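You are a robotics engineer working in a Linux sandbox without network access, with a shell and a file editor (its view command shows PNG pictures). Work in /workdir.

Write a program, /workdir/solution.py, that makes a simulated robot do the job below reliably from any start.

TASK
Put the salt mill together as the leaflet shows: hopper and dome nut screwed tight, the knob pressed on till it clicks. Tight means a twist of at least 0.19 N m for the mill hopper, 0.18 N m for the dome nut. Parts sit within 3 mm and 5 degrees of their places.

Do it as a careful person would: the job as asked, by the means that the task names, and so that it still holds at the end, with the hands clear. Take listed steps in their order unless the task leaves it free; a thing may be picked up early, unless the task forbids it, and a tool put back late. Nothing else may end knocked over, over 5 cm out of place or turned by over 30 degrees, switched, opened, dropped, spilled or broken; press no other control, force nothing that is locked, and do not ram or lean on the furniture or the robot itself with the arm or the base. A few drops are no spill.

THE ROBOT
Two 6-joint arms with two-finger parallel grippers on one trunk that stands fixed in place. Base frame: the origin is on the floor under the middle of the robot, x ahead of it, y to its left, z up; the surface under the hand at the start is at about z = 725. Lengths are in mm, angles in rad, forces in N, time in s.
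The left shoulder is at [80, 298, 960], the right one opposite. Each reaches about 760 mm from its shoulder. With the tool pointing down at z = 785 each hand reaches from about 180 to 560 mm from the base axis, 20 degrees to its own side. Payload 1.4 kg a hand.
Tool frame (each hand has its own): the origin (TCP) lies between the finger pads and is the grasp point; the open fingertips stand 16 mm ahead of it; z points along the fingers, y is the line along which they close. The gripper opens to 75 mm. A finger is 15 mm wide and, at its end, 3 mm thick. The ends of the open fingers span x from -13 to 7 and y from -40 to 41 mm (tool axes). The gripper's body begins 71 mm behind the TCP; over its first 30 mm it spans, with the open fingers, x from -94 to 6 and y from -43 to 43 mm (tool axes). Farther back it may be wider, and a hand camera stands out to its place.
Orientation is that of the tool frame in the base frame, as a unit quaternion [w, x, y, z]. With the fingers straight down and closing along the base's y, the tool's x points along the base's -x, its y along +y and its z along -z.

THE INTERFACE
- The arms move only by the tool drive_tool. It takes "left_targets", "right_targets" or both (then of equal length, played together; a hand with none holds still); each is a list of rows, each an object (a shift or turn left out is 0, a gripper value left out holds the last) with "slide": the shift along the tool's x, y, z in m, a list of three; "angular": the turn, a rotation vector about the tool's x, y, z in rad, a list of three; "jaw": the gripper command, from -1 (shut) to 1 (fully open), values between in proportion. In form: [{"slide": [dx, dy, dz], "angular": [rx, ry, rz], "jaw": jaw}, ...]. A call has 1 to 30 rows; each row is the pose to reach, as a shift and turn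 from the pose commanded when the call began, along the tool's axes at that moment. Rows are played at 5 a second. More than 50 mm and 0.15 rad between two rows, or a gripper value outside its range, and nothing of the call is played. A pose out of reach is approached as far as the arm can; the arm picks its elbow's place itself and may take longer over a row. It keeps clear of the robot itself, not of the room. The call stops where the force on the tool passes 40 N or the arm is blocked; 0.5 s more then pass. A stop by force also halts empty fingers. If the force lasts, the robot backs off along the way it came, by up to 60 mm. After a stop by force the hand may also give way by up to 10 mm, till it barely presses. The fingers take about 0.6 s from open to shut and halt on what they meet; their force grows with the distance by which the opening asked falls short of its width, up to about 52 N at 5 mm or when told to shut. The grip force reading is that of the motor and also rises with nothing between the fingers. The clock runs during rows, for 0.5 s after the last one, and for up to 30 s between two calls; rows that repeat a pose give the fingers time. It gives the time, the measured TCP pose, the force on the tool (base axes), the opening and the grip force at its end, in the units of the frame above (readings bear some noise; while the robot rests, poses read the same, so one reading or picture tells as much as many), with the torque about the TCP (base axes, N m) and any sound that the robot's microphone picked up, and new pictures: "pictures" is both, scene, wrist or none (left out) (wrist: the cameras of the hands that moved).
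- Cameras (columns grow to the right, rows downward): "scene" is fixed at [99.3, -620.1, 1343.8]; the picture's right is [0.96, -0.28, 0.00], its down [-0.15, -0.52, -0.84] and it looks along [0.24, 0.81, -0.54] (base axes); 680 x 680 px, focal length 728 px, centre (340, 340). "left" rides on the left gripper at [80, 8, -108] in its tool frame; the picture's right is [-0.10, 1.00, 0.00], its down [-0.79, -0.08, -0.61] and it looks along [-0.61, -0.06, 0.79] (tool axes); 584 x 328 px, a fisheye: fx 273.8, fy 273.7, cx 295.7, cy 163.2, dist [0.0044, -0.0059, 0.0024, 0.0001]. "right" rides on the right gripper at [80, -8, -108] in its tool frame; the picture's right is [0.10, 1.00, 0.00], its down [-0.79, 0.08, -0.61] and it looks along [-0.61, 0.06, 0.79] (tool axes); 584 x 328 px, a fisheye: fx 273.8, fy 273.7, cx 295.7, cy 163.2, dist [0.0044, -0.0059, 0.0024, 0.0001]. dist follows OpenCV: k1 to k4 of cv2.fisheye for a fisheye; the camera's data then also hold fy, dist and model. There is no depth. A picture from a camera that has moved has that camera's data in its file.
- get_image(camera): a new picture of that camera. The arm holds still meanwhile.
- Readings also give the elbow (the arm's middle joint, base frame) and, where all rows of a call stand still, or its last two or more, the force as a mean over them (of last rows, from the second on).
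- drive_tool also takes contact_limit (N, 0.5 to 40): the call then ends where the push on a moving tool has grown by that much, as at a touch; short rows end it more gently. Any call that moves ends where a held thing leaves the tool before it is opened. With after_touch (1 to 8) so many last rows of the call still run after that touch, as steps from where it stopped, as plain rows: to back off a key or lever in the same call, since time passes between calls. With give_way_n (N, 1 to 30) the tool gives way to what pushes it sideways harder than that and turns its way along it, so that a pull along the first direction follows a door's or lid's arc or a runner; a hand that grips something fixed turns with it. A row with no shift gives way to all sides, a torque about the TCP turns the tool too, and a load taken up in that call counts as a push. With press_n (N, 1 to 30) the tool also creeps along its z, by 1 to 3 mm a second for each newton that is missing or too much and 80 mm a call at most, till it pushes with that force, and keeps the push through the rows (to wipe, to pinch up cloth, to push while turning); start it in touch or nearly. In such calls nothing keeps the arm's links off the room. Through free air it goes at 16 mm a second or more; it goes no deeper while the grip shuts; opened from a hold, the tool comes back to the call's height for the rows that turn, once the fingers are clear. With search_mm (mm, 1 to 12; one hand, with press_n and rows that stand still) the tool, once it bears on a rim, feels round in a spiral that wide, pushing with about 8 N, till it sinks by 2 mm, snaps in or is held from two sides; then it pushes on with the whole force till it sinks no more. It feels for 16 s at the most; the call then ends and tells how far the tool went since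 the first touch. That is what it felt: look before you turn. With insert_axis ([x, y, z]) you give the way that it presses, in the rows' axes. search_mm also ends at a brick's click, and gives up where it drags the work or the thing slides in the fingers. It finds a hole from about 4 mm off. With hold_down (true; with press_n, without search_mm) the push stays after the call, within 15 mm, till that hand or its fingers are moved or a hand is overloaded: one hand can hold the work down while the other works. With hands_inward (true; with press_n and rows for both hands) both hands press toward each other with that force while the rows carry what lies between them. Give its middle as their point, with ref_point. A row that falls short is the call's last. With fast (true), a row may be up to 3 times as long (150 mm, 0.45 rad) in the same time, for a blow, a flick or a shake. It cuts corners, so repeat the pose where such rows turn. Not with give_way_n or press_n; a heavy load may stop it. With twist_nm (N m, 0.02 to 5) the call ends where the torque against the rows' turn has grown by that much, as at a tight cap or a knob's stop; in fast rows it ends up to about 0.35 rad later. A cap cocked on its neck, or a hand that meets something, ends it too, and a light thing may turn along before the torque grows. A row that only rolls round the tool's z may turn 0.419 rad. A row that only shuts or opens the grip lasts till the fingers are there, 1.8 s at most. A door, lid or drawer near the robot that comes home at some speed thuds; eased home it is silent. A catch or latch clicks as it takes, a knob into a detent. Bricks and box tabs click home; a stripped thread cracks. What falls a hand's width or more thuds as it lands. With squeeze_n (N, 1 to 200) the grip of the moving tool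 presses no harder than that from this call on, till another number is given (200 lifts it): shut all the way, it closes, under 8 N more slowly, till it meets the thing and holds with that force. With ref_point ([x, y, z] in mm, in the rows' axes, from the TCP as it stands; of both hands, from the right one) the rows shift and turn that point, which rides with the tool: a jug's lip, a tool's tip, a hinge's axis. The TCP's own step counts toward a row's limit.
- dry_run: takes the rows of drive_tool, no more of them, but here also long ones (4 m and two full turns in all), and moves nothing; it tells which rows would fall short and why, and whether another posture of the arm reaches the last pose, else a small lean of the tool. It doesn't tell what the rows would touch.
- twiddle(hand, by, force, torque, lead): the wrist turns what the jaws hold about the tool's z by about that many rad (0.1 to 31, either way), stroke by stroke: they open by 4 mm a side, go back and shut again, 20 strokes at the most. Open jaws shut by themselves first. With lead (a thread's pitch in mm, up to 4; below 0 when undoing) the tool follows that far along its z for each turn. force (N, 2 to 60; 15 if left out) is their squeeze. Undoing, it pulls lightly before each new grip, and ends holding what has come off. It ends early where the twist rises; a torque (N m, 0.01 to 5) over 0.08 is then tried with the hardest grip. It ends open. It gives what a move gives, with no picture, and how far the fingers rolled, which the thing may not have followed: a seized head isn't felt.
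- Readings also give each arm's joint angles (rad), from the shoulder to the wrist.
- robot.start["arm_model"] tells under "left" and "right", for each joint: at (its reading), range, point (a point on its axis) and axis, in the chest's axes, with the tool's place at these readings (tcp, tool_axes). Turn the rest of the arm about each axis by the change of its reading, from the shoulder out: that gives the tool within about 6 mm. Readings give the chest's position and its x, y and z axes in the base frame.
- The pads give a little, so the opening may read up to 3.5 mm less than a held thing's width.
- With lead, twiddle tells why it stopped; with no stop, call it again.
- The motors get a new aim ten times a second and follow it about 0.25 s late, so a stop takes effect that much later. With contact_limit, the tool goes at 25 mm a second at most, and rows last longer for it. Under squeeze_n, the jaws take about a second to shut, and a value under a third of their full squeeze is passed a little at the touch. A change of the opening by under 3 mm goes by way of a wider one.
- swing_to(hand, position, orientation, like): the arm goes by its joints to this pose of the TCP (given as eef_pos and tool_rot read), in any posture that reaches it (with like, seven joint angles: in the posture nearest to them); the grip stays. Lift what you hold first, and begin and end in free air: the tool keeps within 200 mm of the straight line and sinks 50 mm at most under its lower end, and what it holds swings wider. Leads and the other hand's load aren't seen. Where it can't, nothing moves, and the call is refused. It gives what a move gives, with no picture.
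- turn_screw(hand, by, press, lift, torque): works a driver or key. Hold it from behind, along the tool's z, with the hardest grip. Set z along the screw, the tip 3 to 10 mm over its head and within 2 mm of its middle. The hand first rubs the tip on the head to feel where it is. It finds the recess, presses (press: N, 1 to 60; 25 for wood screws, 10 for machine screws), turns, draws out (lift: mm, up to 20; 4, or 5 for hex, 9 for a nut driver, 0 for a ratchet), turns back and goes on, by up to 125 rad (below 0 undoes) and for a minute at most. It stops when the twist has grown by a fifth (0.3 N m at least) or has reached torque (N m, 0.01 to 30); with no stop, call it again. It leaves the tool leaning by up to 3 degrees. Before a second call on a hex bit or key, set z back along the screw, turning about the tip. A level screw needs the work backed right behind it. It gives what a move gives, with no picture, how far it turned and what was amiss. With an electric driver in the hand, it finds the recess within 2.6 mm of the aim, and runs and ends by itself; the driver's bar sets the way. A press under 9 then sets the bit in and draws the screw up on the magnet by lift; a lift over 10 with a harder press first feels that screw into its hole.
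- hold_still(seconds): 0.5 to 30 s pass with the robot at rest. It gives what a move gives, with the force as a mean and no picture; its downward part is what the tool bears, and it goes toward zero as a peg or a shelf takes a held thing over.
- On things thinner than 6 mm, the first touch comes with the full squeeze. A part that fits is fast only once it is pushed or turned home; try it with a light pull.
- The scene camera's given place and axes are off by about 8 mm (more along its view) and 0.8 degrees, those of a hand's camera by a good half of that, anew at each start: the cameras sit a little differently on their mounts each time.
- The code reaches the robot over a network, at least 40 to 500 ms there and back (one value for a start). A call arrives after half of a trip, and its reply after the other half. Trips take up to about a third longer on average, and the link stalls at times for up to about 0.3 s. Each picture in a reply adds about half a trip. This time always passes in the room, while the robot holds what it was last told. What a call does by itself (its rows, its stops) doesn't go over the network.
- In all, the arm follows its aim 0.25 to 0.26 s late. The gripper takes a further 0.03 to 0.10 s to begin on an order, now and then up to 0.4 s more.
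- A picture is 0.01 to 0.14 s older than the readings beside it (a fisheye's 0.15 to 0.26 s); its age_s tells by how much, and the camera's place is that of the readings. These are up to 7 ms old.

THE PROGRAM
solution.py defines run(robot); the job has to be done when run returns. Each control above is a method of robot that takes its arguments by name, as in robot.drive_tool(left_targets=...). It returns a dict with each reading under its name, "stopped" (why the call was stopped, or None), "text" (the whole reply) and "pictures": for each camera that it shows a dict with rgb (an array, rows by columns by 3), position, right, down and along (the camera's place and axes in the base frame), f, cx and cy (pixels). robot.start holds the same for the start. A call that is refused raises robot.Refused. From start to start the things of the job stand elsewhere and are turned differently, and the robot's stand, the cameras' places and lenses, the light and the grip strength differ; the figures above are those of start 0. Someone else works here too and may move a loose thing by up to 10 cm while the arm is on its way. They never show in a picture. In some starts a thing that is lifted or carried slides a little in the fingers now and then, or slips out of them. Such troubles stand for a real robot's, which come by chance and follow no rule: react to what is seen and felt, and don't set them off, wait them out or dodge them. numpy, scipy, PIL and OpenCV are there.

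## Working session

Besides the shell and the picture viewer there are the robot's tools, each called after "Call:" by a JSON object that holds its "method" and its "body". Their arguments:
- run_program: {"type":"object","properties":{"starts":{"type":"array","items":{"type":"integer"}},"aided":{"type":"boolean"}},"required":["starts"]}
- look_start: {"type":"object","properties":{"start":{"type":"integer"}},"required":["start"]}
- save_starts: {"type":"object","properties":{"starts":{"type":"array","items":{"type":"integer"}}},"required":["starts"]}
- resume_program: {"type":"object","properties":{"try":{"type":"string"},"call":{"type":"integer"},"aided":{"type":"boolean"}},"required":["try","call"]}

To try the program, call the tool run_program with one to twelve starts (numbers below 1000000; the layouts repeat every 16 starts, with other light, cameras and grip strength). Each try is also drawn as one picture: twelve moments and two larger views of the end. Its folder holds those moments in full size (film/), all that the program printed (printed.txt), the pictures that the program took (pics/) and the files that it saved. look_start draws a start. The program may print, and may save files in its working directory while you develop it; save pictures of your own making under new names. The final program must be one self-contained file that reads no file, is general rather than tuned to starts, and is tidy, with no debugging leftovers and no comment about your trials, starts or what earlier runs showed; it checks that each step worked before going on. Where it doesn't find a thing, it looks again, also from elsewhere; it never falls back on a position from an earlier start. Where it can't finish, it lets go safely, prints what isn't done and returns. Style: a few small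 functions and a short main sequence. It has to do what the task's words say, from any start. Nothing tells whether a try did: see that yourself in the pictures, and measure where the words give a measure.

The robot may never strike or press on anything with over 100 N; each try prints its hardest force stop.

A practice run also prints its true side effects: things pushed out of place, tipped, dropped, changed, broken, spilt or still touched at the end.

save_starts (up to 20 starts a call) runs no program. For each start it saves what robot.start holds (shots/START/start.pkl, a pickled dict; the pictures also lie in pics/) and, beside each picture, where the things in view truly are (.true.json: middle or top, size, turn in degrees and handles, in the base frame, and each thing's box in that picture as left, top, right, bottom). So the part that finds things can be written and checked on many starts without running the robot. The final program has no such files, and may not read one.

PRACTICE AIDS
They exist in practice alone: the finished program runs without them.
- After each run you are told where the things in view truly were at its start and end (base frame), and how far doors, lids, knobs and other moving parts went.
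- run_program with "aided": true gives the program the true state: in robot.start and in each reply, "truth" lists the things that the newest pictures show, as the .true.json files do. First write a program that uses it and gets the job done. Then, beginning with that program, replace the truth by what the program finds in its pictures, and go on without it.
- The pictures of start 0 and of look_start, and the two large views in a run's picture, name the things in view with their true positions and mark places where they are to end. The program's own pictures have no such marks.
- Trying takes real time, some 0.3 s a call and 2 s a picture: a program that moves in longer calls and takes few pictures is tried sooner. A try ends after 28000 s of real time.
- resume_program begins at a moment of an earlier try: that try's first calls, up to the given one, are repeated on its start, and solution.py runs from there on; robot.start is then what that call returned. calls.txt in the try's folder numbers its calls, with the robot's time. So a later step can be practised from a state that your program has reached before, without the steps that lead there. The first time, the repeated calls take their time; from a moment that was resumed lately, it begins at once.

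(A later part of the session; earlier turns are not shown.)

```bash
cd /workdir && cat src/d_arm.py src/e_find.py src/f_bench.py
```

```text
# ---------------------------------------------------------------- moving a soft arm

STIFFNESS = np.array([80.0, 80, 80, 40, 10, 10])
FRICTION = np.array([0.004, 0.022, 0.013, 0.013, 0.0105, 0.0115])
SCATTER = np.array([0.002, 0.005, 0.005, 0.005, 0.003, 0.003])
BACKLASH = np.array([0.0027, 0.001, 0.0, 0.0005, 0.0023, 0.0015])
FINGERTIP = np.array([1.5, 0, 16])


class Trouble(Exception):
    """A step did not go as planned; it may be tried again."""


def between(start, end, step):
    """Poses on the straight way from start to end."""
    a, b = tool_angles(start), tool_angles(end)
    count = int(max(np.linalg.norm(end[:3, 3] - start[:3, 3]) / step, np.linalg.norm(b - a) / 5)) + 1
    return [tool(row[:3], *row[3:]) for row in np.linspace(np.r_[start[:3, 3], a], np.r_[end[:3, 3], b], count + 1)[1:]]


class Arm:
    """One arm. Poses are true ones; q are the motors' readings and aim is their command."""

    def __init__(self, robot, side):
        self.robot, self.side = robot, side
        self.stand, self.errors, self.play, self.lag = np.eye(4), USUAL_ERRORS, np.zeros(6), np.zeros(6)
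        self.q, self.sag, self.friction = np.zeros(6), np.zeros(6), FRICTION
        self.held, self.hold, self.grip, self.middle = None, None, None, 0.8
        self.other, self.heard = None, ""
        self.read(robot.start)
        self.relax()

    def read(self, reply):
        q = joints_read(self.side, reply)
        self.lag = np.clip(self.lag - (q - self.q), -BACKLASH, BACKLASH)
        self.play = self.play * np.exp(-4 * np.abs(q - self.q).max())
        self.q, self.opening = q, reply[f"{self.side}_grip_width"]
        self.heard += str(reply.get("heard", ""))

    def relax(self):
        """Commands the pose in which the arm stands, which ends any push and makes the command known."""
        self.aim = allowed(self.side, self.q)
        pose = chain(self.side, self.aim)[6]
        quaternion = np.roll(Rotation.from_matrix(pose[:3, :3]).as_quat(), 1)
        self.read(self.robot.swing_to(hand=self.side, position=pose[:3, 3].tolist(), orientation=quaternion.tolist()))

    @property
    def joints(self):
        return true_joints(self.side, self.q + self.lag, self.errors) + self.play

    @property
    def pose(self):
        return self.frames(self.joints)[6]

    @property
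    def part(self):
        return self.pose @ self.grip

    def squared(self):
        """The held part's pose in the hand, set square and midway between the pads."""
        point, axis = apply(self.grip, self.hold.point), self.grip[:3, 2]
        return frame((point[0], self.middle, point[2]), rot(np.cross(axis, axis * [1, 0, 1]))) @ frame(-point) @ self.grip

    def frames(self, joints):
        return self.stand @ chain(self.side, joints)

    def joints_at(self, pose):
        return joints_for(self.side, inverse(self.stand) @ pose)

    def readings_at(self, pose):
        joints = self.joints_at(pose)
        q = joints - (self.joints - self.q)
        return q + joints - self.play - true_joints(self.side, q + self.lag, self.errors)

    def lead(self, q, force, torque=(0, 0, 0)):
        """By how much the command must lead the joints for the hand to exert a force (N) and torque (N m)."""
        frames = self.frames(q + self.joints - self.q)
        return jacobian(self.side, frames, frames[6, :3, 3]).T @ np.r_[np.array(force) / 1000, torque] / STIFFNESS

    def drive(self, aims, opening=None, **options):
        """Plays joint commands as rows."""
        jaw = {} if opening is None else {"jaw": float(np.clip(opening / 37.5 - 1, -1, 1))}
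        while len(aims):
            aims, back = self.smoothed(aims), inverse(chain(self.side, self.aim)[6])
            steps = [back @ chain(self.side, aim)[6] for aim in aims[:30]]
            rows = [{"slide": (step[:3, 3] / 1000).tolist(), "angular": rotvec(step[:3, :3]).tolist(), **jaw} for step in steps]
            reply = self.robot.drive_tool(**{f"{self.side}_targets": rows}, **options)
            self.aim, aims = aims[len(rows) - 1], aims[30:]
            self.read(reply)
            self.other.read(reply)
            if reply["stopped"] or "out of reach" in reply["text"]:
                self.relax()
            if reply["stopped"]:
                self.other.aim = self.other.q
                raise Trouble(reply["stopped"])

    def aims_for(self, poses):
        """Commands that lead each joint through poses by its friction."""
        aims, expected = [self.aim], self.q
        for q in map(self.readings_at, poses):
            way = np.sign(q - expected) * (np.abs(q - expected) > 0.002)
            kept = expected + self.sag + np.clip(aims[-1] - expected - self.sag, -self.friction, self.friction)
            aims.append(np.where(way, q + self.sag + way * (self.friction + BACKLASH) + np.abs(way) * self.lag, kept))
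            expected = np.where(way, q, expected)
        return aims[1:]

    def smoothed(self, aims):
        """Puts in commands between those that are too far apart for a row."""
        rows, rest = [self.aim], [allowed(self.side, aim) for aim in aims]
        while rest:
            step = inverse(chain(self.side, rows[-1])[6]) @ chain(self.side, rest[0])[6]
            if np.linalg.norm(step[:3, 3]) > 48 or np.linalg.norm(rotvec(step[:3, :3])) > 0.145:
                rest.insert(0, (rows[-1] + rest[0]) / 2)
            else:
                rows.append(rest.pop(0))
        return rows[1:]

    def follow(self, poses, opening=None, force=(0, 0, 0), rest=1, **options):
        """Moves through poses, with a push if one is given; the fingers go to the opening first."""
        aims = [aim + self.lead(aim, force) for aim in self.aims_for(poses)]
        self.drive([self.aim] * (opening is not None) + aims + aims[-1:] * rest, opening, **options)

    def go(self, pose, step=25, **how):
        self.follow(between(self.pose, pose, step), **how)

    def rise(self, height, step=10):
        self.go(moved(self.pose, height * UP), step)

    def jaws(self, opening, **options):
        self.drive([self.aim] * 2, opening, **options)

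    def nudge(self, change, brace=0):
        """Turns some joints a little; the others rest in the middle of their friction."""
        way = np.sign(change)
        self.drive([self.q + self.sag + brace + change + way * (self.friction + BACKLASH) + np.abs(way) * self.lag] * 2)

    def dip(self, depth):
        """Lowers the hand by the shoulder alone, which keeps it in line better than all joints together."""
        self.nudge(np.eye(6)[1] * depth / np.hypot(*(self.pose[:3, 3] - shoulder(self.side))[:2]), -0.003 * np.eye(6)[2])

    def settle(self, goal, point, tolerance=0.5, height=1.5, gap=0, tries=12):
        """Brings a point of the hand to where the goal has it, or to a dip of gap above that, by the fewest joints."""
        for _ in range(tries):
            frames = self.frames(self.joints)
            slopes = jacobian(self.side, frames, apply(frames[6], point))
            miss = np.r_[apply(goal, point) - apply(frames[6], point), rotvec(goal[:3, :3] @ frames[6, :3, :3].T)]
            weights = np.diag(1 / np.r_[tolerance, tolerance, height, 0.022, 0.022, 0.035])
            weights[:2, 2] = -bool(gap) * slopes[:2, 1] / slopes[2, 1] / tolerance
            slopes, miss = weights @ slopes, weights @ (miss + gap * slopes[:, 1] / slopes[2, 1])
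            if np.hypot(*miss[:2]) < 1 and np.abs(miss).max() < 1:
                return
            changes = [np.linalg.pinv(slopes * used) @ miss * used for used in np.array(list(product((0, 1), repeat=6)))[1:]]
            change = min(changes, key=lambda change: ((miss - slopes @ change) ** 2).sum() + 0.1 * ((slopes * SCATTER * (change != 0)) ** 2).sum())
            before = self.q
            self.nudge(change)
            self.learn_friction(before, np.sign(change))

    def learn_friction(self, before, way):
        """After a free move from the joint angles before, notes how much lead each joint has needed."""
        surplus = way * (self.aim - self.q - self.sag) - np.abs(way) * self.friction
        surplus = np.where(way * (self.q - before) > 0.002, surplus, np.maximum(surplus, 0.005) * np.abs(way)).clip(-0.012, 0.012)
        self.sag = np.clip(self.sag + 0.18 * way * surplus, -0.8 * FRICTION, 0.8 * FRICTION)
        self.friction = np.clip(self.friction + 0.18 * surplus, 0.6 * FRICTION, 1.5 * FRICTION)

    def twist(self):
        """The clockwise torque (N m) that the wrist's springs put on what the fingertips hold."""
        frames = self.frames(self.joints)
        share = np.linalg.solve(jacobian(self.side, frames, apply(frames[6], FINGERTIP)), -np.eye(6)[5])
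        return (share * STIFFNESS * (self.aim - self.q - np.sign(share) * FRICTION))[4:].sum()

    def picture(self):
        return View(self.side, self.robot.get_image(camera=self.side)["pictures"][self.side], self.opening, self.lag, self.stand)


# ---------------------------------------------------------------- finding things on the table

CELL, MARGIN = 1.5, 90


class Plan:
    """The edges that several views agree on, as maps seen from above, one for each height."""

    def __init__(self, views, low, high):
        self.views, self.maps = views, {}
        self.grid = np.stack(np.meshgrid(*[np.arange(a, b, CELL) for a, b in zip(low, high)], indexing="ij"), -1)

    def edges_at(self, height):
        if height not in self.maps:
            points = np.dstack([self.grid, np.full(self.grid.shape[:2], TABLE + height)])[::4, ::4]
            size = np.array(points.shape[1::-1]) * 4
            stretch = lambda coarse: cv2.warpAffine(coarse.astype(np.float32), np.eye(2, 3) * 4, size, borderMode=cv2.BORDER_REPLICATE)
            total, weights = 0, 0.3
            for view in self.views:
                pixels, offset = stretch(view.pixels(points)), view.pose[:3, 3] - points
                weight = stretch(offset[..., 2] * 300 ** 2 / np.linalg.norm(offset, axis=2) ** 3).clip(0, 2)
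                weight *= cv2.remap(view.free, pixels, None, cv2.INTER_NEAREST)
                tones = cv2.remap(view.tones, pixels, None, cv2.INTER_LINEAR)
                slope = cv2.Sobel(tones, -1, 0, 1) + 1j * cv2.Sobel(tones, -1, 1, 0)
                total = total + weight * (slope ** 2).sum(2) / ((np.abs(slope) ** 2).sum(2) + 9)
                weights = weights + weight
            self.maps[height] = [np.pad(cv2.GaussianBlur(part / weights, (0, 0), 0.8), MARGIN) for part in (total.real, total.imag)]
        return self.maps[height]

    def candidates(self, shape, poses, count):
        """The likeliest places of a shape that rests on the table in one of the given poses."""
        best, which = np.zeros(self.grid.shape[:2], np.float32), np.zeros(self.grid.shape[:2], int)
        for k, pose in enumerate(poses):
            starts, ends = edges_of(shape, pose, np.array([9.0, 5, 3000]), 4.5)
            points, along = (starts + ends) / 2, (ends - starts) @ [1, 1j, 0]
            seen = (np.abs(along) > 1.5) & (distance_to([(shape, pose)], points + SIGHT_LINE * UP) > -0.6).all(0)
            seen &= distance_to([(shape, pose)], points + 9 * UP) > 0.5
            score = np.zeros_like(best)
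            for point, way in zip(points[seen], -(along[seen] / np.abs(along[seen])) ** 2):
                i, j = np.round(point[:2] / CELL).astype(int) + MARGIN
                for edges, factor in zip(self.edges_at(5 * round(point[2] / 5)), (way.real, way.imag)):
                    cv2.scaleAdd(edges[i:i + score.shape[0], j:j + score.shape[1]], factor, score, score)
            score /= seen.sum()
            which[score > best] = k
            best = np.maximum(best, score)
        peaks = np.argwhere((best == cv2.dilate(best, np.ones((13, 13)))) & (best > 0))
        peaks = peaks[np.argsort(-best[tuple(peaks.T)])[:count]]
        return [(best[i, j], moved(poses[which[i, j]], (*self.grid[i, j], TABLE))) for i, j in peaks]

    def discolour(self, shape, pose, views):
        """A penalty for a colour that is not the shape's."""
        if shape.tint is None:
            return 0
        table = np.dstack([self.grid, np.full(self.grid.shape[:2], TABLE)])[::12, ::12].reshape(-1, 3)
        tints = [view.colour(apply(pose, shape.inside)) - view.colour(table[view.sees(table)]) for view in views]
        return max(0, np.linalg.norm(np.median(tints, 0) - shape.tint) - 0.2)


# ---------------------------------------------------------------- the bench: where things are, and ways between them

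# What stands around the work, from the foot of the mill's base: leaflet, shelf, bottles and the neighbouring tables.
SURROUNDINGS = Shape(Hull([(x, y, z) for x, z in ((86, 0), (170, 212), (280, 0)) for y in (-265, 245)]),
                     box((105, 600), (-310, 900), (278, 700)), box((-117, 280), (303, 470), (0, 208)),
                     box((-190, 280), (370, 900), (0, 60)), box((-260, 400), (-800, -288), (-50, 16)),
                     box((-200, 400), (-800, -335), (0, 62)))
TRUNK = Shape(box((-150, 162), (-400, 400), (0, 845)), *[box((-50, 150), (y - 85, y + 85), (0, 1000)) for y in (-300, 300)])
TABLE_LOW, TABLE_HIGH = np.array([-235, -280]), np.array([85, 300])
YAWS = {"base": range(-24, 25, 4), "drawer": range(0, 360, 6), "crank": range(0, 360, 5), "spindle rest": range(0, 90, 6)}
FIRST_LOOKS = ((330, 260, 990, -45, 20, 15), (340, 150, 985, 20, 35, 0), (330, 30, 975, 0, 12, 10),
               (320, 60, 1040, -25, 30, 10), (330, 170, 965, -5, -5, 0))
CLOSER_LOOKS = ((-170, 170, 900, 0, 0, 0), (-180, 30, 890, -15, 5, 10), (-70, 60, 910, -35, 25, 0),
                (-120, 120, 880, 25, 40, -10), (-50, 190, 920, -10, 22, 15), (-110, 180, 900, -70, 15, 0))

# Balls (x, y, z, radius) that fill a finger and the rest of the hand, in the tool's frame.
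FINGER_BALLS = np.array([(x, r, z, r) for z, r, xs in ((14.5, 1.7, (5.5, -2)), (6, 3, (4, -8)), (-4, 4, (3, -6, -15)),
                         (-18, 6, (1, -12, -25)), (-35, 9.5, (-2, -20, -40)), (-50, 13, (-6, -30, -55, -80))) for x in xs])
HAND_BALLS = np.array([(x, y, -75, 20) for x in (-14, -44, -74) for y in (-27, 0, 27)] + [(-88, 0, -94, 20)]
                      + [(-44, 0, z, 33) for z in (-110, -140, -170)] + [(x, 0, -123, 11) for x in (5, 30, 55)]
                      + [(90, y, -120, 19) for y in (-9, 9)])
LINK_BALLS = [(3, (x, 0, z), 37) for x, z in ((-80, 74), (-50, 74), (-60, 35), (0, 0))] + [
    (2, (-60, 0, z), 40) for z in (50, 100, 150, 200)] + [(2, (0, 0, 0), 55)]


def mirrored(side, x, y, z, yaw, pitch, roll, origin=(0, 0)):
    """A pose given for the left hand, for either hand."""
    sign = -SIGN[side]
    return tool((origin[0] + x, origin[1] + sign * y, z), sign * yaw, pitch, sign * roll)


def balls_of(frames, opening):
    """An arm as balls, the fingers' first."""
    hand = np.vstack([(FINGER_BALLS + [0, opening / 2, 0, 0]) * [1, sign, 1, 1] for sign in (-1, 1)] + [HAND_BALLS])
    return np.vstack([np.c_[apply(frames[6], hand[:, :3]), hand[:, 3]]]
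                     + [np.r_[apply(frames[link], centre), radius] for link, centre, radius in LINK_BALLS])


def clearest(views, shape, pose):
    points = apply(pose, shape.inside)
    return sorted(views, key=lambda view: -view.sees(points).mean() / np.linalg.norm(view.pose[:3, 3] - pose[:3, 3]))[:6]


class Bench:
    """What the robot knows of the table, and its ways of looking and moving there."""

    def __init__(self, robot):
        self.arms = {side: Arm(robot, side) for side in SIGN}
        self.arms["left"].other, self.arms["right"].other = self.arms["right"], self.arms["left"]
        self.poses, self.room = {}, [(TRUNK, np.eye(4))]
        self.sight, self.origin, self.built = None, None, {"base": np.eye(4)}
        self.mishaps, self.chance = 0, np.random.default_rng(0)

    def things(self, *but):
        return [(SHAPES[name], pose) for name, pose in self.poses.items() if name not in but]

    def holder(self, name):
        return next((arm for arm in self.arms.values() if arm.held == name), None)

    def clearance(self, arm, poses, opening, things, theirs=None, load=None):
        """The room that the arm has at each pose of the hand."""
        postures = [arm.frames(np.clip(arm.joints_at(pose), LOWEST - 0.1, HIGHEST + 0.1)) for pose in poses]
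        balls = np.array([balls_of(frames, opening) for frames in postures])
        room = distance_to(things + self.room, balls[..., :3], 80)
        body = slice(2 * len(FINGER_BALLS), None)
        room[:, body] = np.minimum(room[:, body], balls[:, body, 2] - TABLE)
        if theirs is not None:
            room = np.minimum(room, (cdist(balls[..., :3].reshape(-1, 3), theirs[:, :3]) - theirs[:, 3] - 10).min(1).reshape(room.shape))
        room = (room - balls[..., 3]).min(1)
        if load is not None:
            carried = np.array([apply(frames[6], load) for frames in postures])
            room = np.minimum(room, distance_to(things + self.room, carried, 40).min(1) - 2)
        return room

    def way_to(self, arm, goal, opening):
        """The clearest of several ways up, over and down, or None. A load is best kept low and away from the table's edge."""
        load = apply(arm.grip, SHAPES[arm.held].inside) if arm.held else None
        start, ways = arm.pose, []
        theirs = balls_of(arm.other.frames(arm.other.joints), arm.other.opening)
        for rise, pull in product((0, 20, 45, 90, 150), (0, 90, -50)):
            top = max(start[2, 3], goal[2, 3]) + rise
            corners = [start] + [moved(pose, (-pull, 0, top - pose[2, 3])) for pose in (start, goal)] + [goal]
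            for way in [corners] + [[start, goal]] * (rise == pull == 0):
                poses = [pose for a, b in zip(way, way[1:]) for pose in between(a, b, 28)]
                room = self.clearance(arm, poses, opening, self.things(), theirs, load)
                cost = (np.maximum(28 - room, 0) ** 2 + 3).sum() + 600 * sum(max(0, -slack(arm.joints_at(pose))) for pose in poses)
                if arm.held:
                    feet = (np.array(poses) @ arm.grip)[:, :3, 3]
                    cost += (feet[:, 2] - TABLE).sum() / 4 + (np.maximum(self.origin + TABLE_LOW + 60 - feet[:, :2], 0) ** 2).sum() / 8
                if room.min() >= min(-3, room[0] - 3):
                    ways.append((cost, [start] + poses))
        return min(ways, key=lambda way: way[0], default=(0, None))[1]

    def travel(self, arm, goal, opening=None):
        """Moves the hand to goal, clear of all things."""
        for _ in range(2):
            way = self.way_to(arm, goal, max(opening or 0, arm.opening))
            if not way:
                raise Trouble("there is no free way")
            arm.follow(way[1:-1] + between(*way[-2:], 10), opening, rest=2)
            if np.linalg.norm((arm.pose - goal)[:3, 3]) < 35:
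                before = arm.readings_at(way[-2])
                return arm.learn_friction(before, np.sign(arm.q - before) * (np.abs(arm.q - before) > 0.012))
        raise Trouble(f"the {arm.side} hand does not get there")

    def park(self, arm):
        goal = mirrored(arm.side, 300, 350, 1020, 0, 10, 0)
        if np.linalg.norm(goal - arm.pose) > 40:
            self.travel(arm, goal)

    def look(self, arm):
        view = self.sight.locate(arm.picture())
        arm.errors, arm.play = self.sight.errors[arm.side], view.play
        return view

    def pictures_from(self, looks, origin=(0, 0)):
        """Pictures from both hands; after trouble their places shift a little."""
        views, origin = [], np.add(origin, bool(self.mishaps) * self.chance.uniform(-22, 22, 2))
        for arm in [arm for arm in self.arms.values() if not arm.held]:
            self.park(arm.other)
            for look in looks:
                poses = [moved(mirrored(arm.side, *look, origin), rise * UP) for rise in range(0, 121, 30)]
                self.travel(arm, poses[self.clearance(arm, poses, 75, self.things()).clip(max=20).argmax()], 75)
                views.append(arm.picture())
        return views

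    def calibrate(self, views):
        self.sight = Sight(views)
        for arm in self.arms.values():
            arm.errors = self.sight.errors[arm.side]

    def level(self, views):
        """Corrects the robot's stand so that the things found have their feet on the table."""
        feet = np.array([pose[:3, 3] for name, pose in self.poses.items() if name != "spindle"])
        middle = feet.mean(0)
        slope = np.linalg.lstsq(feet[:, :2] - middle[:2], feet[:, 2] - middle[2], rcond=None)[0]
        change = frame((*middle[:2], TABLE), rot([-slope[1], slope[0], 0])) @ frame(-middle)
        self.poses = {name: upright(apply(change, pose[:3, 3]), heading(pose)) for name, pose in self.poses.items()}
        self.sight.points = apply(change, self.sight.points)
        for item in views + list(self.arms.values()):
            item.stand = change @ item.stand
        for view in views:
            view.place(self.sight.errors[view.side])

    def find_base(self, views):
        self.calibrate(views)
        if not self.find("base", Plan(views, (300, -200), (720, 300))):
            raise Trouble("the base was not found")
        self.level(views)

    def survey(self):
        """Calibrates both arms by sight, and finds the base and then all other things."""
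        self.poses, self.room = {}, self.room[:1]
        views = self.pictures_from(FIRST_LOOKS)
        self.find_base(views)
        self.origin = self.poses["base"][:2, 3]
        self.room.append((SURROUNDINGS, frame((*self.origin, TABLE))))
        views += self.pictures_from(CLOSER_LOOKS, self.origin)
        self.find_base(views)
        self.find_loose(views)
        self.level(views)

    def find_loose(self, views):
        self.poses = {name: pose for name, pose in self.poses.items() if name in self.built or pose[2, 3] > TABLE + 40}
        plan = Plan(views, self.origin + TABLE_LOW, self.origin + TABLE_HIGH)
        for name in SHAPES:
            if name not in self.poses and not self.holder(name):
                self.find(name, plan)

    def search(self):
        """Looks over the table again, for the mill and the loose things."""
        views = [self.sight.locate(view) for view in self.pictures_from(CLOSER_LOOKS, self.origin)]
        if not self.measure(["base"], clearest(views, SHAPES["base"], self.poses["base"]), least=0.3):
            self.poses = {"base": self.poses["base"]}
            self.find("base", Plan(views, self.poses["base"][:2, 3] - 130, self.poses["base"][:2, 3] + 130))
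        self.set_mill(self.poses["base"])
        self.find_loose(views)

    def set_mill(self, base):
        """Notes that the base, with all that is built on it, stands on the table there."""
        base = upright((*base[:2, 3], TABLE), heading(base))
        self.poses.update({name: base @ pose for name, pose in self.built.items()})

    def find(self, name, plan):
        """Seeks a thing in a plan of the table, by its edges and its colour."""
        shape, others, found = SHAPES[name], self.things(name), []
        if name == "spindle":
            candidates = [(0.5, moved(pose, 6 * UP)) for other, pose in self.poses.items() if other == "spindle rest"]
        else:
            candidates = [(score, pose) for score, pose in plan.candidates(shape, [upright((0, 0, 0), yaw) for yaw in np.radians(YAWS.get(name, [0]))], 24)
                          if distance_to(others, apply(pose, shape.inside), -99).min() > 0]
        for score, pose in candidates[:6]:
            if found and max(merit for merit, _ in found) > 0.6 and score < 0.6 * candidates[0][0]:
                break
            views = clearest(plan.views, shape, pose)
            motion, quality = fit([(shape, pose)], views, np.r_[2, 2, 2, 0, 0, 0.04 * (name in YAWS)], others, pose[:3, 3])
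            found.append((quality + score / 2 - plan.discolour(shape, motion @ pose, views), motion @ pose))
        score, pose = max(found, key=lambda pair: pair[0], default=(0, None))
        if score > 0.45:
            self.poses[name] = pose
        return score > 0.45

    def measure(self, names, views, shift=3.0, height=1.2, lean=0.0, spin=0.05, along=(), least=0.2):
        """Corrects the pose of things, as one body, from views; things named in along go with them. Tells if they are there."""
        spread = np.r_[shift, shift, height, lean, lean, spin * (names[0] in YAWS)]
        motion, quality = fit([(SHAPES[name], self.poses[name]) for name in names], views, spread,
                              self.things(*names) + self.loads(), self.poses[names[0]][:3, 3])
        self.note("measure", names, views, motion, quality)
        if quality > least:
            self.poses.update({name: motion @ self.poses[name] for name in {*names, *along}})
        return quality > least

    def loads(self):
        """The parts that are held, and the hands that hold them."""
        return [thing for arm in self.arms.values() if arm.held
                for thing in [(SHAPES[arm.held], arm.part)] + hand_shapes(arm.pose, arm.opening + 2)]

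    def measure_grip(self, arm, views, lean=0.03):
        """Corrects the pose of the held part in the hand, allowing for a slip if it fits badly; tells if it is there."""
        hand, fits, shiny = views[0].hand, [], arm.held == "spindle"
        for slip, spread in [(0, [1.5, 0.7, 1.5, 0.008, lean, 0.06])] + [(slip, [3, 0.7, 3, 0.02, 0.09, 0.06]) for slip in (0, -7, -14, 7)]:
            start = moved(hand @ arm.squared(), slip * UP)
            spread = np.array(spread) * [1, 0.4 if shiny else 1, 1, 0.4 if shiny else 1, 1, arm.held in YAWS]
            motion, quality = fit([(SHAPES[arm.held], start)], views, spread, self.things() + self.loads()[1:],
                                  apply(hand, (0, 0, 10)), turn(2, np.radians(tool_angles(hand)[0])))
            fits.append((quality - 0.04 * bool(fits) - abs(slip) / 700, motion @ start))
            if quality > 0.6:
                break
        quality, pose = max(fits, key=lambda pair: pair[0])
        self.note("grip", [arm.held], views, pose @ inverse(hand @ arm.grip), quality)
        if quality > 0.15:
            arm.grip = inverse(hand) @ pose
        if quality > 0.55 and not shiny:
            arm.middle += 0.25 * (apply(arm.grip, arm.hold.point)[1] - arm.middle)
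        return quality > 0.15
```

```bash
cd /workdir && cat src/g_hands.py src/i_main.py
```

```text
# ---------------------------------------------------------------- picking up and putting down

Grip = namedtuple("Grip", "point width opening lift yaws pitches")
ANY, PITCHES = range(0, 360, 15), (20, 27, 34, 41)

# How far down the fingertips reach on each part, its width there, the opening to come with, the hand's way up and its headings.
GRIPS = {
    "base": Grip((0, 0, 72), 47.4, 68, 30, ANY, PITCHES),
    "drawer": Grip((-16, 0, 22), 56, 75, 40, (0, 180), PITCHES[:2]),
    "burr ring": Grip((0, 0, 10.5), 35.4, 55, 32, ANY, PITCHES),
    "spindle": Grip((0, 0, 50), 12, 36, 35, ANY, PITCHES),
    "hopper": Grip((0, 0, 32), 57.4, 75, 40, ANY, PITCHES),
    "lid": Grip((0, 0, 11), 26, 46, 32, ANY, PITCHES),
    "collar": Grip((0, 0, 1.2), 33.2, 53, 30, ANY, PITCHES[:3]),
    "crank": Grip((0, 0, 1.2), 24.4, 44, 35, (-25, -12, 0, 12, 25, 170, 180, 190), PITCHES[:3]),
    "dome nut": Grip((0, 0, 1.5), 26.2, 46, 35, ANY, PITCHES[:3]),
    "knob": Grip((0, 0, 11), 29.6, 50, 40, ANY, PITCHES),
}
# Other grips, which serve only to turn a part or to set it aside.
SPARE_GRIPS = {
    "drawer": [Grip((36.5, 0, 22), 5, 26, 35, (90, 270), PITCHES[:2]), Grip((-42, 0, 32), 6, 26, 30, (90, 270), PITCHES[:2])],
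    "crank": [Grip((45, 0, 0.5), 12, 30, 35, (0, 180), PITCHES[:2])],
}
Choice = namedtuple("Choice", "cost arm grip grasp goal")
NO_CHOICE = Choice(50, None, None, None, None)
SURROUND = Shape(ring(0, 100, 0, 100))


def grasp_of(grip, yaw, pitch):
    """The hand's pose in the part's frame."""
    return tool(grip.point + 5.5 * np.sin(np.radians(pitch)) * UP, yaw, pitch) @ frame(-FINGERTIP)


def grips(arm, grip):
    return max(-4.5, 1 - grip.width) < arm.opening - grip.width < 2


def spun(pose, yaws):
    return [pose @ upright((0, 0, 0), yaw) for yaw in np.radians(yaws)]


class Hands(Bench):
    """Picks parts up and puts them down."""

    def awkwardness(self, arm, name, grip, hand, rise, known):
        """The cost of having the hand at a pose and rise mm above it; over 50 it cannot be done. Chance varies it after trouble."""
        key = (arm.side, rise, *np.round(hand[:3], 1).ravel() + 0.0)
        if key not in known:
            poses = [hand, moved(hand, rise * UP)]
            joints = [arm.joints_at(pose) for pose in poses]
            free = min(map(slack, joints))
            room = self.clearance(arm, poses, grip.opening, self.things(name)).min() if free > 0 else 0
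            known[key] = 99 if room < 2 else ((max(0, 16 - room) / 5) ** 2 + (max(0, 0.3 - free) / 0.15) ** 2 + (joints[0][5] / 1.3) ** 2
                                              + ((tool_angles(hand)[1] - 18) / 20) ** 2 + self.mishaps * self.chance.random())
        return known[key]

    def choose(self, name, start, goals, hover=30, known=None, sweep=(0,), spare=()):
        """The best arm and grasp for bringing a part from start to one of the goals."""
        known, best = {} if known is None else known, NO_CHOICE
        for arm, grip in product(self.arms.values(), [GRIPS[name], *spare]):
            for grasp in [grasp_of(grip, yaw, pitch) for yaw, pitch in product(grip.yaws, grip.pitches)]:
                cost = self.awkwardness(arm, name, grip, start @ grasp, grip.lift, known) + 2 * (grip in spare)
                for goal in goals if cost < best.cost else ():
                    total = cost + max(self.awkwardness(arm, name, grip, moved(pose, 14 * UP) @ grasp, hover - 14, known)
                                       for pose in spun(goal, sweep))
                    if total < best.cost:
                        best = Choice(total, arm, grip, grasp, goal)
        return best

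    def free_spots(self, name, here, keep_free):
        """Free poses on the table for a part, in groups by place; roomy places near here come first."""
        shape, things, groups = SHAPES[name], self.things(name) + self.room + list(keep_free), []
        low, high = self.origin + TABLE_LOW + (20, 10), self.origin + TABLE_HIGH
        room_at = lambda points: np.minimum(distance_to(things, points, 150), np.minimum(points[:, :2] - low, high - points[:, :2]).min(1) + 12)
        spots = np.array(list(product(np.arange(low[0], high[0], 12), np.arange(low[1], high[1], 12), [TABLE])))
        room = room_at(spots + 4 * UP)
        merit = np.minimum(room, 40 + shape.half[:2].max()) - 0.05 * np.linalg.norm(spots - here[:3, 3], axis=1)
        while len(groups) < 7 and merit.max() > 0:
            spot = spots[merit.argmax()]
            poses = [pose @ frame(-shape.middle * [1, 1, 0]) for pose in spun(frame(spot), range(0, 360, 30))]
            groups.append([pose for pose in poses if room_at(apply(pose, shape.inside)).min() > 14])
            merit[np.linalg.norm(spots - spot, axis=1) < 45] = 0
        return groups

    def pick(self, name, choice):
        """Looks at a part from above and grips it."""
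        arm, grip = choice.arm, choice.grip
        if arm is None:
            raise Trouble(f"the {name} is out of reach")
        self.park(arm.other)
        if self.poses[name][2, 3] < TABLE + 12:
            self.poses[name][2, 3] = TABLE + 6 * (name == "spindle")
        self.travel(arm, moved(self.poses[name] @ choice.grasp, grip.lift * UP), grip.opening)
        if not self.measure([name], [self.look(arm)], least=0.28):
            if name not in self.built:
                del self.poses[name]
            raise Trouble(f"the {name} is not where it was seen")
        hand = self.poses[name] @ choice.grasp
        arm.go(moved(hand, 6 * UP), 12)
        arm.go(hand, 4)
        arm.settle(hand, FINGERTIP, 1.2, 1.2, tries=6)
        arm.jaws(0, squeeze_n=200)
        if not grips(arm, grip):
            arm.jaws(grip.opening)
            arm.rise(grip.lift)
            raise Trouble(f"the fingers missed the {name}")
        arm.held, arm.hold, arm.grip = name, grip, inverse(arm.pose) @ self.poses.pop(name)
        arm.grip = arm.squared()
        self.measure_grip(arm, [self.look(arm)], lean=0.005)

    def ease(self, arm, opening):
        """Takes the push off the hand, then opens it."""
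        arm.drive([arm.q + arm.sag + np.clip(arm.aim - arm.q - arm.sag, -FRICTION / 2, FRICTION / 2)])
        arm.jaws(opening)

    def let_go(self, arm, rise=30):
        name = arm.held
        self.poses[name], arm.held = arm.part, None
        self.ease(arm, min(75, arm.opening + 16))
        arm.rise(rise)
        return name

    def put_down(self, arm, goal):
        """Stands the held part on the table."""
        self.travel(arm, moved(goal, 22 * UP) @ inverse(arm.grip))
        arm.go(moved(goal, -1.5 * UP) @ inverse(arm.grip), 6)
        name = self.let_go(arm, arm.hold.lift)
        self.poses[name] = upright((*self.poses[name][:2, 3], TABLE), heading(self.poses[name]) * (name in YAWS))
        self.measure([name], [self.look(arm)])

    def way_aside(self, name, keep_free, then=(), sweep=(0,)):
        """The best choice for moving a part to a free place; with then, to one from which it can be brought to such a goal."""
        known, options = {}, [(999, NO_CHOICE)]
        for goals in self.free_spots(name, self.poses[name], keep_free):
            for goal in goals:
                choice = self.choose(name, self.poses[name], [goal], known=known, spare=SPARE_GRIPS.get(name, ()))
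                if choice.arm:
                    options.append((choice.cost + (self.choose(name, goal, then, 30, known, sweep).cost if then else 0), choice))
            if min(cost for cost, _ in options) < 5:
                break
        return min(options, key=lambda option: option[0])[1]

    def make_room(self, name, keep_free):
        """Sets aside the nearest loose neighbour of a part that cannot be gripped."""
        away = lambda other: np.linalg.norm((self.poses[other] - self.poses[name])[:2, 3])
        zone = [*keep_free, (SURROUND, self.poses[name])]
        for other in sorted(set(self.poses) - {name, "spindle", "spindle rest", *self.built}, key=away)[:3]:
            choice = self.way_aside(other, zone)
            if choice.arm and away(other) < 130:
                return self.move(other, choice)

    def move(self, name, choice):
        self.pick(name, choice)
        choice.arm.rise(25)
        self.put_down(choice.arm, choice.goal)

    def set_aside(self, name, keep_free, then=(), sweep=(0,)):
        choice = self.way_aside(name, keep_free, then, sweep)
        if not choice.arm:
            self.make_room(name, keep_free)
            choice = self.way_aside(name, keep_free, then, sweep)
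        self.move(name, choice)

    def clear(self, zone, but):
        """Sets aside the parts that stand in a zone."""
        for name in self.standing_in(zone, but):
            self.set_aside(name, zone)

    def standing_in(self, zone, but):
        return [name for name, pose in self.poses.items()
                if name not in but and distance_to(zone, apply(pose, SHAPES[name].inside)).min() < 0]

    def handiest(self, arm, goals, hover=30):
        """The goal that the held part can best be brought to."""
        return min(goals, key=lambda goal: self.awkwardness(arm, arm.held, arm.hold, moved(goal, 14 * UP) @ inverse(arm.grip), hover - 14, {}))

    def fetch(self, name, goals, hover, keep_free=(), sweep=(0,)):
        """Picks a part up so that it can be brought to one of the goals; returns the arm and that goal."""
        if self.holder(name):
            return self.holder(name), self.handiest(self.holder(name), goals, hover)
        if name not in self.poses:
            raise Trouble(f"the {name} was not found")
        choice = self.choose(name, self.poses[name], goals, hover, sweep=sweep)
        for bearable in (20, 30, 49):
            if choice.cost > bearable:
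                if name == "spindle":
                    self.make_room(name, keep_free)
                else:
                    self.set_aside(name, keep_free, [moved(goal, (hover - 30) * UP) for goal in goals], sweep)
                choice = self.choose(name, self.poses[name], goals, hover, sweep=sweep)
        self.pick(name, choice)
        choice.arm.rise(25, 6)
        return choice.arm, choice.goal


# ---------------------------------------------------------------- the job

TRIES = 4
STEPS = (
    ("find the parts", Assembly.survey),
    ("put the drawer in", Assembly.insert_drawer),
    ("push the drawer home", Assembly.shut_drawer),
    ("draw the base within reach", Assembly.draw_near),
    ("put the burr ring in", lambda job: job.stack("burr ring")),
    ("put the spindle in", Assembly.insert_spindle),
    ("put the hopper on", lambda job: job.stack("hopper")),
    ("screw the hopper tight", Assembly.screw_hopper),
    ("put the lid on", lambda job: job.stack("lid")),
    ("put the collar on", lambda job: job.stack("collar")),
    ("put the crank on", lambda job: job.stack("crank", range(-30, 121, 15), (24, 0, -24))),
    ("put the dome nut on", lambda job: job.stack("dome nut")),
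    ("screw the dome nut tight", Assembly.screw_nut),
    ("press the knob on", Assembly.press_knob),
    ("point the crank as the leaflet shows", Assembly.aim_crank),
    ("see that the drawer has stayed home", Assembly.shut_drawer),
)


def attempt(robot, job, label, step):
    """Tries a step; after trouble it frees the hands, looks the table over and tries again. Tells if it was done."""
    for count in range(TRIES):
        try:
            job.mishaps = count
            if count and step is not Assembly.survey:
                job.free_hands()
                job.search()
            step(job)
            return True
        except (Trouble, robot.Refused) as trouble:
            print(f"Trying to {label}: {trouble}")
    return False


def withdraw(robot, job):
    """Puts down what is held and takes both hands away from the work."""
    try:
        if any(arm.held for arm in job.arms.values()):
            job.free_hands()
        for arm in job.arms.values():
            job.park(arm)
    except (Trouble, robot.Refused) as trouble:
        print(f"Taking the hands away: {trouble}")


def run(robot):
    job, to_do = Assembly(robot), list(STEPS)
    while to_do and attempt(robot, job, *to_do[0]):
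        to_do.pop(0)
    withdraw(robot, job)
    print("Not done: " + "; ".join(label for label, _ in to_do) if to_do else "The mill is put together.")
```

```bash
cd /workdir && sed -n 1,290p src/h_steps.py
```

```text
# ---------------------------------------------------------------- putting the mill together

# For each stacked part, heights of its foot over the base's: where it can catch on the way down, and where it sits.
Fit = namedtuple("Fit", "ledges seat")
FITS = {
    "burr ring": Fit((82,), 72),
    "spindle": Fit((82, 72), 62),
    "hopper": Fit((82.5,), 78),
    "lid": Fit((183, 171, 150, 127), 121),
    "collar": Fit((183, 171), 150),
    "crank": Fit((183, 171), 159),
    "dome nut": Fit((182.7,), 177),
    "knob": Fit((177,), 164),
}
HOVER = 4.5
SEARCH = [np.zeros(3)] * 3 + [radius * turn(2, radius + np.radians(angle))[0]
                              for radius in (0.7, 1.5, 1.0, 2.2) for angle in (0, 180, 60, 240, 120, 300)]

# For each screwed part: the height at which the fingers turn it and their light squeeze, the degrees of a row when it runs free
# and of a step when it is tightened, its turns, the share of the torque at which it bears, the degrees that make it tight
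# when it turns with nearly the full torque, and its final seat.
Thread = namedtuple("Thread", "height squeeze row step turns snug further seat")
THREADS = {"hopper": Thread(114, 8, 6, 2, 2.3, 0.3, 18, 72), "dome nut": Thread(177, 13, 7.5, 4, 6.7, 0.45, 150, 171)}
TIGHT_AT_WRIST, TIGHT_AT_CRANK = 0.4, 0.25

DRAWER_HOME = frame((-5.6, 0, 11.5))
CORRIDOR = Shape(box((-175, -58), (-52, 52), (0, 100)), box((-240, -175), (-40, 40), (28, 100)))
ELBOW_ROOM = Shape(box((-95, 80), (-85, 85), (0, 100)))
MILL_WEIGHT, CRANK_LENGTH, CRANK_HEADING = 11.0, 70, -np.pi / 2


def is_tight(thread, shares):
    """Tells from the shares of the torque, step by step, if a part is tight."""
    return max(shares) >= 1 or thread.step * sum(share > 0.78 for share in shares) >= thread.further


class Assembly(Hands):
    """The steps of the leaflet."""

    def on_base(self, pose):
        return inverse(self.poses["base"]) @ pose

    def height_of(self, pose):
        return pose[2, 3] - self.poses["base"][2, 3]

    def swung(self, pose, angle):
        """A pose turned about the mill's axis."""
        return self.poses["base"] @ upright((0, 0, 0), angle) @ self.on_base(pose)

    def watch(self, arm, hands, point):
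        """Puts the other camera where it sees a point from the side, clear of arm with its hand at any of hands."""
        watcher, options = arm.other, []
        busy = np.vstack([balls_of(arm.frames(arm.joints_at(hand)), arm.opening + 16) for hand in hands])
        for away, bearing, rise, aside, pitch in product((185, 215, 250, 290), range(-110, 111, 15), (0.2, 0.45), (-42, -28, 28, 42), (15, 32, 50)):
            pose = tool((0, 0, 0), bearing + aside, pitch)
            eye = point + turn(2, np.radians(bearing)) @ [-away, 0, away * rise]
            pose[:3, 3] = eye - apply(pose, camera_mount(watcher.side)[:3, 3])
            sight = (point - eye) @ (pose @ camera_mount(watcher.side))[:3, :3]
            across = abs(np.sin(np.radians(bearing - tool_angles(hands[0])[0])))
            if -0.45 < sight[1] / sight[2] < (0.25 if abs(aside) > 30 else 0.0):
                options.append((np.hypot(1, rise) * away / (across + 0.05), eye, pose))
        for _, eye, pose in sorted(options, key=lambda option: option[0]):
            if (slack(watcher.joints_at(pose)) > 0.12 and self.clearance(watcher, [pose], 0, self.things(), busy)[0] > 15
                    and distance_to(hand_shapes(hands[0], arm.opening), np.linspace(eye, point, 20)[:-5]).min() > 0):
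                if self.way_to(watcher, pose, watcher.opening):
                    self.travel(watcher, pose, 0)
                    return [watcher]
        return []

    def locate_mill(self, views):
        """Measures the mill in the first view that shows it, and brings the other views into line with that."""
        self.set_mill(self.poses["base"])
        steady = [name for name in self.built if name not in ("crank", "knob")]
        first = next((view for view, (shift, spin, least) in product(views, ((2, 0.015, 0.33), (5, 0.06, 0.22)))
                      if self.measure(steady, [view], shift, 0.7, spin=spin, along=self.built, least=least)), None)
        if not first:
            raise Trouble("the mill is not where it stood")
        mill = [(SHAPES[name], self.poses[name]) for name in steady]
        for view in views[views.index(first) + 1:]:
            motion, quality = fit(mill, [view], np.r_[2, 2, 2, 0, 0, 0], self.loads(), self.poses["base"][:3, 3])
            self.note("watcher", [], motion[:3, 3], quality, view.support)
            if quality > 0.2:
                view.pose = inverse(motion) @ view.pose

    def set_crank(self, yaw):
        self.built["crank"] = upright(FITS["crank"].seat * UP, yaw)
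        if "knob" in self.built:
            self.built["knob"] = self.built["crank"] @ frame((CRANK_LENGTH, 0, FITS["knob"].seat - FITS["crank"].seat))
        self.poses.update({name: self.poses["base"] @ self.built[name] for name in ("crank", "knob") if name in self.built})

    def locate_crank(self, views):
        """Finds the crank on the mill, beginning at the heading that it had; returns its heading from the base's."""
        names, before = [name for name in ("crank", "knob") if name in self.built], heading(self.built["crank"])
        for offset in sorted(np.radians(np.arange(-180, 180, 7.5)), key=abs):
            self.set_crank(before + offset)
            if self.measure(names, views, 0.7, 0.7, 0.012, 0.06, least=0.42 if offset else 0.35):
                self.built.update({name: self.on_base(self.poses[name]) for name in names})
                return heading(self.built["crank"])
        self.set_crank(before)
        raise Trouble("the crank is not seen on the mill")

    # The drawer and the base

    def insert_drawer(self):
        """Slides the drawer half-way in. Held askew, it enters with one corner, is pressed to that side and is guided by it."""
        self.clear([(CORRIDOR, self.poses["base"])], ("base", "drawer"))
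        base = self.poses["base"]
        arm, _ = self.fetch("drawer", [base @ frame((-62, 0, 0))], 45)
        rear = lambda x, y, z, yaw=0: base @ upright((x, y, z), yaw) @ frame((-39, 0, 0)) @ inverse(arm.grip)
        reached = lambda: apply(self.on_base(arm.part), (39, 0, 0))
        self.travel(arm, rear(-70, 0, 50))
        for side in (-1, 1, -1, 1):
            askew, inward = -0.14 * side, side * base[:3, 1]
            arm.go(rear(-62, -3.5 * side, 22, askew), 6)
            self.sight_in(arm, [arm])
            self.set_mill(base)
            arm.settle(rear(-54.5, -3.5 * side, 11.3, askew), apply(arm.grip, (39, 0, 0)), 1.3, 2, 5)
            arm.dip(reached()[2] - 9.5)
            self.note("rear", ["drawer"], side, reached())
            level = np.clip(reached()[2], 10.5, 14) + 0.8
            for height in (level, level - 2.5, level + 1.5):
                arm.go(rear(-36, -3.5 * side, height, askew), 2)
                self.note("rear", ["drawer"], side, reached())
                if reached()[0] > -45:
                    break
            arm.go(rear(reached()[0] - 0.5, 1.5 * side, level, askew), 1.5, force=2.5 * inward)
            self.note("rear", ["drawer"], side, reached())
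            arm.go(rear(-26, 0, level, 0.8 * askew), 2, force=1.5 * inward)
            self.note("rear", ["drawer"], side, reached())
            for height in (level, level + 2):
                if -37 < reached()[0] < -24:
                    arm.go(rear(-16, 0, height), 2)
                    self.note("rear", ["drawer"], side, reached())
            if reached()[0] > -30:
                self.let_go(arm, 45)
                self.built["drawer"] = frame((self.on_base(self.poses["drawer"])[0, 3], 0, DRAWER_HOME[2, 3]))
                return
            arm.go(rear(-64, 0, level), 5)
        raise Trouble("the drawer does not enter its bay")

    def drawer_gaps(self, arm):
        """How far the drawer stands out, by sight: the likeliest gap, and the least one that also fits."""
        views = [self.look(arm)]
        self.set_mill(self.poses["base"])
        if not self.measure(["base"], views, 2, 0.5, spin=0.02, along=self.built):
            raise Trouble("the mill is not where it stood")
        found = []
        for gap in range(0, 73, 6):
            pose = self.poses["base"] @ DRAWER_HOME @ frame((-gap, 0, 0), turn(1, -0.05 * (gap > 40)))
            motion, quality = fit([(SHAPES["drawer"], pose)], views, np.r_[2, 0.5, 0.8, 0, 0.002 + gap / 2000, 0.01],
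                                  self.things("drawer"), pose[:3, 3], pose[:3, :3])
            found.append((quality, DRAWER_HOME[0, 3] - self.on_base(motion @ pose)[0, 3]))
        best, likeliest = max(found)
        self.built["drawer"] = DRAWER_HOME @ frame((-likeliest, 0, 0))
        self.set_mill(self.poses["base"])
        self.note("drawer", ["drawer"], views, np.eye(4), best)
        self.note("gap", ["drawer"], np.round(sorted(found)[-4:], 2) / [1, 100])
        if best < 0.35:
            raise Trouble("the drawer is not seen in its bay")
        return likeliest, min(gap for quality, gap in found if quality > best - 0.12)

    def shut_drawer(self):
        """Pushes the drawer with a fingertip on either side of its knob, till it is felt and seen to be home."""
        behind = lambda gap, up=0: (self.poses["base"] @ DRAWER_HOME @ tool((-48 - gap, 0, 20 + up), 0, 48 - 0.28 * max(gap, 0) - up / 4)
                                    @ frame(-FINGERTIP))
        gap, felt_home = DRAWER_HOME[0, 3] - self.built["drawer"][0, 3], self.built["drawer"] is DRAWER_HOME
        arm = max(self.arms.values(), key=lambda arm: slack(arm.joints_at(behind(0))))
        self.park(arm.other)
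        for _ in range(4):
            self.travel(arm, behind(gap + 15, 42), 44)
            gap, least = self.drawer_gaps(arm)
            if felt_home and least < 4.5:
                self.built["drawer"] = DRAWER_HOME
                return self.set_mill(self.poses["base"])
            arm.go(behind(gap + 12), 10)
            arm.go(behind(5), 5)
            arm.go(behind(-3), 2, force=self.poses["base"][:3, 0] * 1.5)
            stalled = (inverse(self.poses["base"]) @ (arm.pose - behind(0)) @ np.r_[FINGERTIP, 1])[:3]
            gap = max(0, -5.5 - stalled[0])
            felt_home = gap < 4 and np.abs(stalled).max() < 14
            self.note("pushed", ["drawer"], stalled)
            self.built["drawer"] = DRAWER_HOME @ frame((-gap, 0, 0))
            self.set_mill(self.poses["base"])
            arm.go(behind(gap + 16), 6)
        raise Trouble("the drawer does not go home")

    def draw_near(self):
        """Slides the base, with most of its weight on the hand, to where both arms can work above it."""
        start, options = self.poses["base"], []
        for x, y in product(min(self.origin[0] - 40, 455) - np.array([0, 15]), range(-30, 46, 15)):
            way = [upright(spot) for spot in np.linspace(start[:3, 3], (x, y, TABLE), 6)]
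            zone = [(ELBOW_ROOM, pose) for pose in way[1:]]
            names = self.standing_in(zone, self.built)
            options.append((len(names) + 50 * ("spindle rest" in names) + abs(y - 15) / 30 + np.linalg.norm(way[-1] - start) / 100, zone))
        zone = min(options, key=lambda option: option[0])[1]
        self.clear(zone, [*self.built, "spindle rest", "spindle"])
        goal = zone[-1][1]
        choice = self.choose("base", self.poses["base"], [goal])
        self.pick("base", choice)
        arm, hand, lead = choice.arm, choice.arm.pose, np.zeros(3)
        for share in (0.25, 0.5, 0.75, 1):
            arm.drive([arm.readings_at(hand) + arm.lead(arm.q, share * MILL_WEIGHT * UP)] * 2)
        for _ in range(3):
            arm.go(moved(goal, lead) @ inverse(arm.grip), 6, force=MILL_WEIGHT * UP)
            miss = (goal - arm.part)[:3, 3] * [1, 1, 0]
            self.note("slid", ["base"], miss, tilt(arm.part), arm.part[2, 3])
            lead = np.clip(lead + miss, -30, 30)
            if np.linalg.norm(miss) < 8:
                break
        rest = arm.readings_at(upright((*arm.part[:2, 3], TABLE), heading(arm.part)) @ inverse(arm.grip))
        arm.drive(list(np.linspace(arm.aim, rest, 9)[1:]) + [rest])
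        self.let_go(arm, 45)
        self.locate_mill([self.look(arm)])
        if np.linalg.norm((self.poses["base"] - goal)[:3, 3]) > 25:
            raise Trouble("the base does not slide")

    # Stacking parts on the axis

    def place(self, name, height):
        """Where a part's foot is in line with its place, at a height over the base's foot."""
        anchor = self.poses["base"] if "spindle" not in self.built or name == "hopper" else self.poses["spindle"]
        start = apply(self.poses["crank"], (CRANK_LENGTH, 0, 15)) if name == "knob" else anchor[:3, 3]
        return start + anchor[:3, 2] * (self.poses["base"][2, 3] + height - start[2])

    def sight_in(self, arm, eyes):
        """Measures the mill, its spindle and the held part in new pictures."""
        views = [self.look(eye) for eye in eyes]
        self.locate_mill(views)
        if arm.held == "knob":
            self.locate_crank(views)
        elif "hopper" in self.built:
            self.measure(["spindle"], views, 0.4, 0.3, 0.012 if "lid" in self.built else 0.004, along=list(self.built)[6:])
        if not grips(arm, arm.hold) or not self.measure_grip(arm, views):
            raise Trouble(f"the {arm.held} is not seen in the hand")

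    def offer(self, name, yaws=ANY, sweep=(0,)):
        """Fetches a part and holds it over its place; returns the arm, the hand's pose by height, and the arms that look on."""
        ledges, seat = FITS[name]
        over = 20 + max(self.height_of(self.poses[part]) + SHAPES[part].high[2] for part in self.built)
        arm, goal = self.fetch(name, spun(upright(self.place(name, seat), heading(self.poses["base"])), yaws), over - seat,
                               [(ELBOW_ROOM, self.poses["base"])], sweep)
        hand = lambda height, yaw=sweep[0]: upright(self.place(name, height), heading(goal) + np.radians(yaw)) @ inverse(arm.grip)
        self.travel(arm, hand(over))
        hands = [hand(height, yaw) for height in (over, ledges[0], seat) for yaw in sweep]
        eyes = [arm] + self.watch(arm, hands, self.place(name, ledges[0] - 10))
        self.note("offer", [name], [tool_angles(eye.pose) for eye in eyes], SIGN[arm.side])
        self.sight_in(arm, eyes)
        return arm, hand, eyes

    def ledge_under(self, arm):
        """The highest ledge that the held part has not passed, if there is one."""
        ledges, seat = FITS[arm.held]
        return next((ledge for ledge in ledges if self.height_of(arm.part) > ledge - min(4.3, 0.7 * (ledge - seat))), None)

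    def pass_ledges(self, arm, hand, eyes, sweep=(0,)):
        """Lines the held part up over each ledge and dips it past; where it catches, it tries again a little aside or turned."""
        tried = []
        while ledge := self.ledge_under(arm):
            count, k = tried.count(ledge), np.argmin([np.linalg.norm((hand(ledge, yaw) - arm.pose)[:3, :3]) for yaw in sweep])
            if count == len(SEARCH):
                raise Trouble(f"the {arm.held} catches on its way down")
            if self.height_of(arm.part) > ledge + 12:
                arm.go(hand(ledge + 9, sweep[k]), 6)
            elif count:
                arm.dip(-HOVER - 1)
            if count % 3 == 0 or ledge != tried[-1]:
                arm.settle(moved(hand(ledge, sweep[k]), SEARCH[count]), arm.grip[:3, 3], 1.5, 2.5, HOVER + 1, 4)
                self.sight_in(arm, eyes)
            arm.settle(moved(hand(ledge, sweep[k]), SEARCH[count]), arm.grip[:3, 3], gap=HOVER)
            self.note("over", [arm.held], ledge, SEARCH[count], ((arm.pose - hand(ledge)) @ arm.grip)[:3, 3])
            arm.dip(min(self.height_of(arm.part) - ledge + 7, 15))
            self.note("dipped", [arm.held, "spindle"], ((arm.pose - hand(ledge)) @ arm.grip)[:3, 3])
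            if self.ledge_under(arm) == ledge == FITS[arm.held].ledges[-1] and len(sweep) > 1:
                arm.follow([hand(*stage) for stage in np.linspace((ledge - 4, sweep[k]), (ledge - 8, sweep[k - 1]), 13)[1:]])
                self.note("again", [arm.held, "spindle"], ((arm.pose - hand(ledge)) @ arm.grip)[:3, 3])
            elif self.ledge_under(arm) == ledge:
                arm.dip(6)
                self.note("again", [arm.held, "spindle"], ((arm.pose - hand(ledge)) @ arm.grip)[:3, 3])
            tried.append(ledge)

    def lower(self, arm, seat):
        """Lowers the held part straight down to its seat."""
        hand, short = arm.pose, lambda: self.height_of(arm.part) - seat
        depth = short()
        for _ in range(4):
            before = short()
            arm.go(moved(hand, (max(before - 14, -3) - depth) * UP), 3)
            self.note("lowered", [arm.held], short(), (arm.pose - hand)[:2, 3])
```

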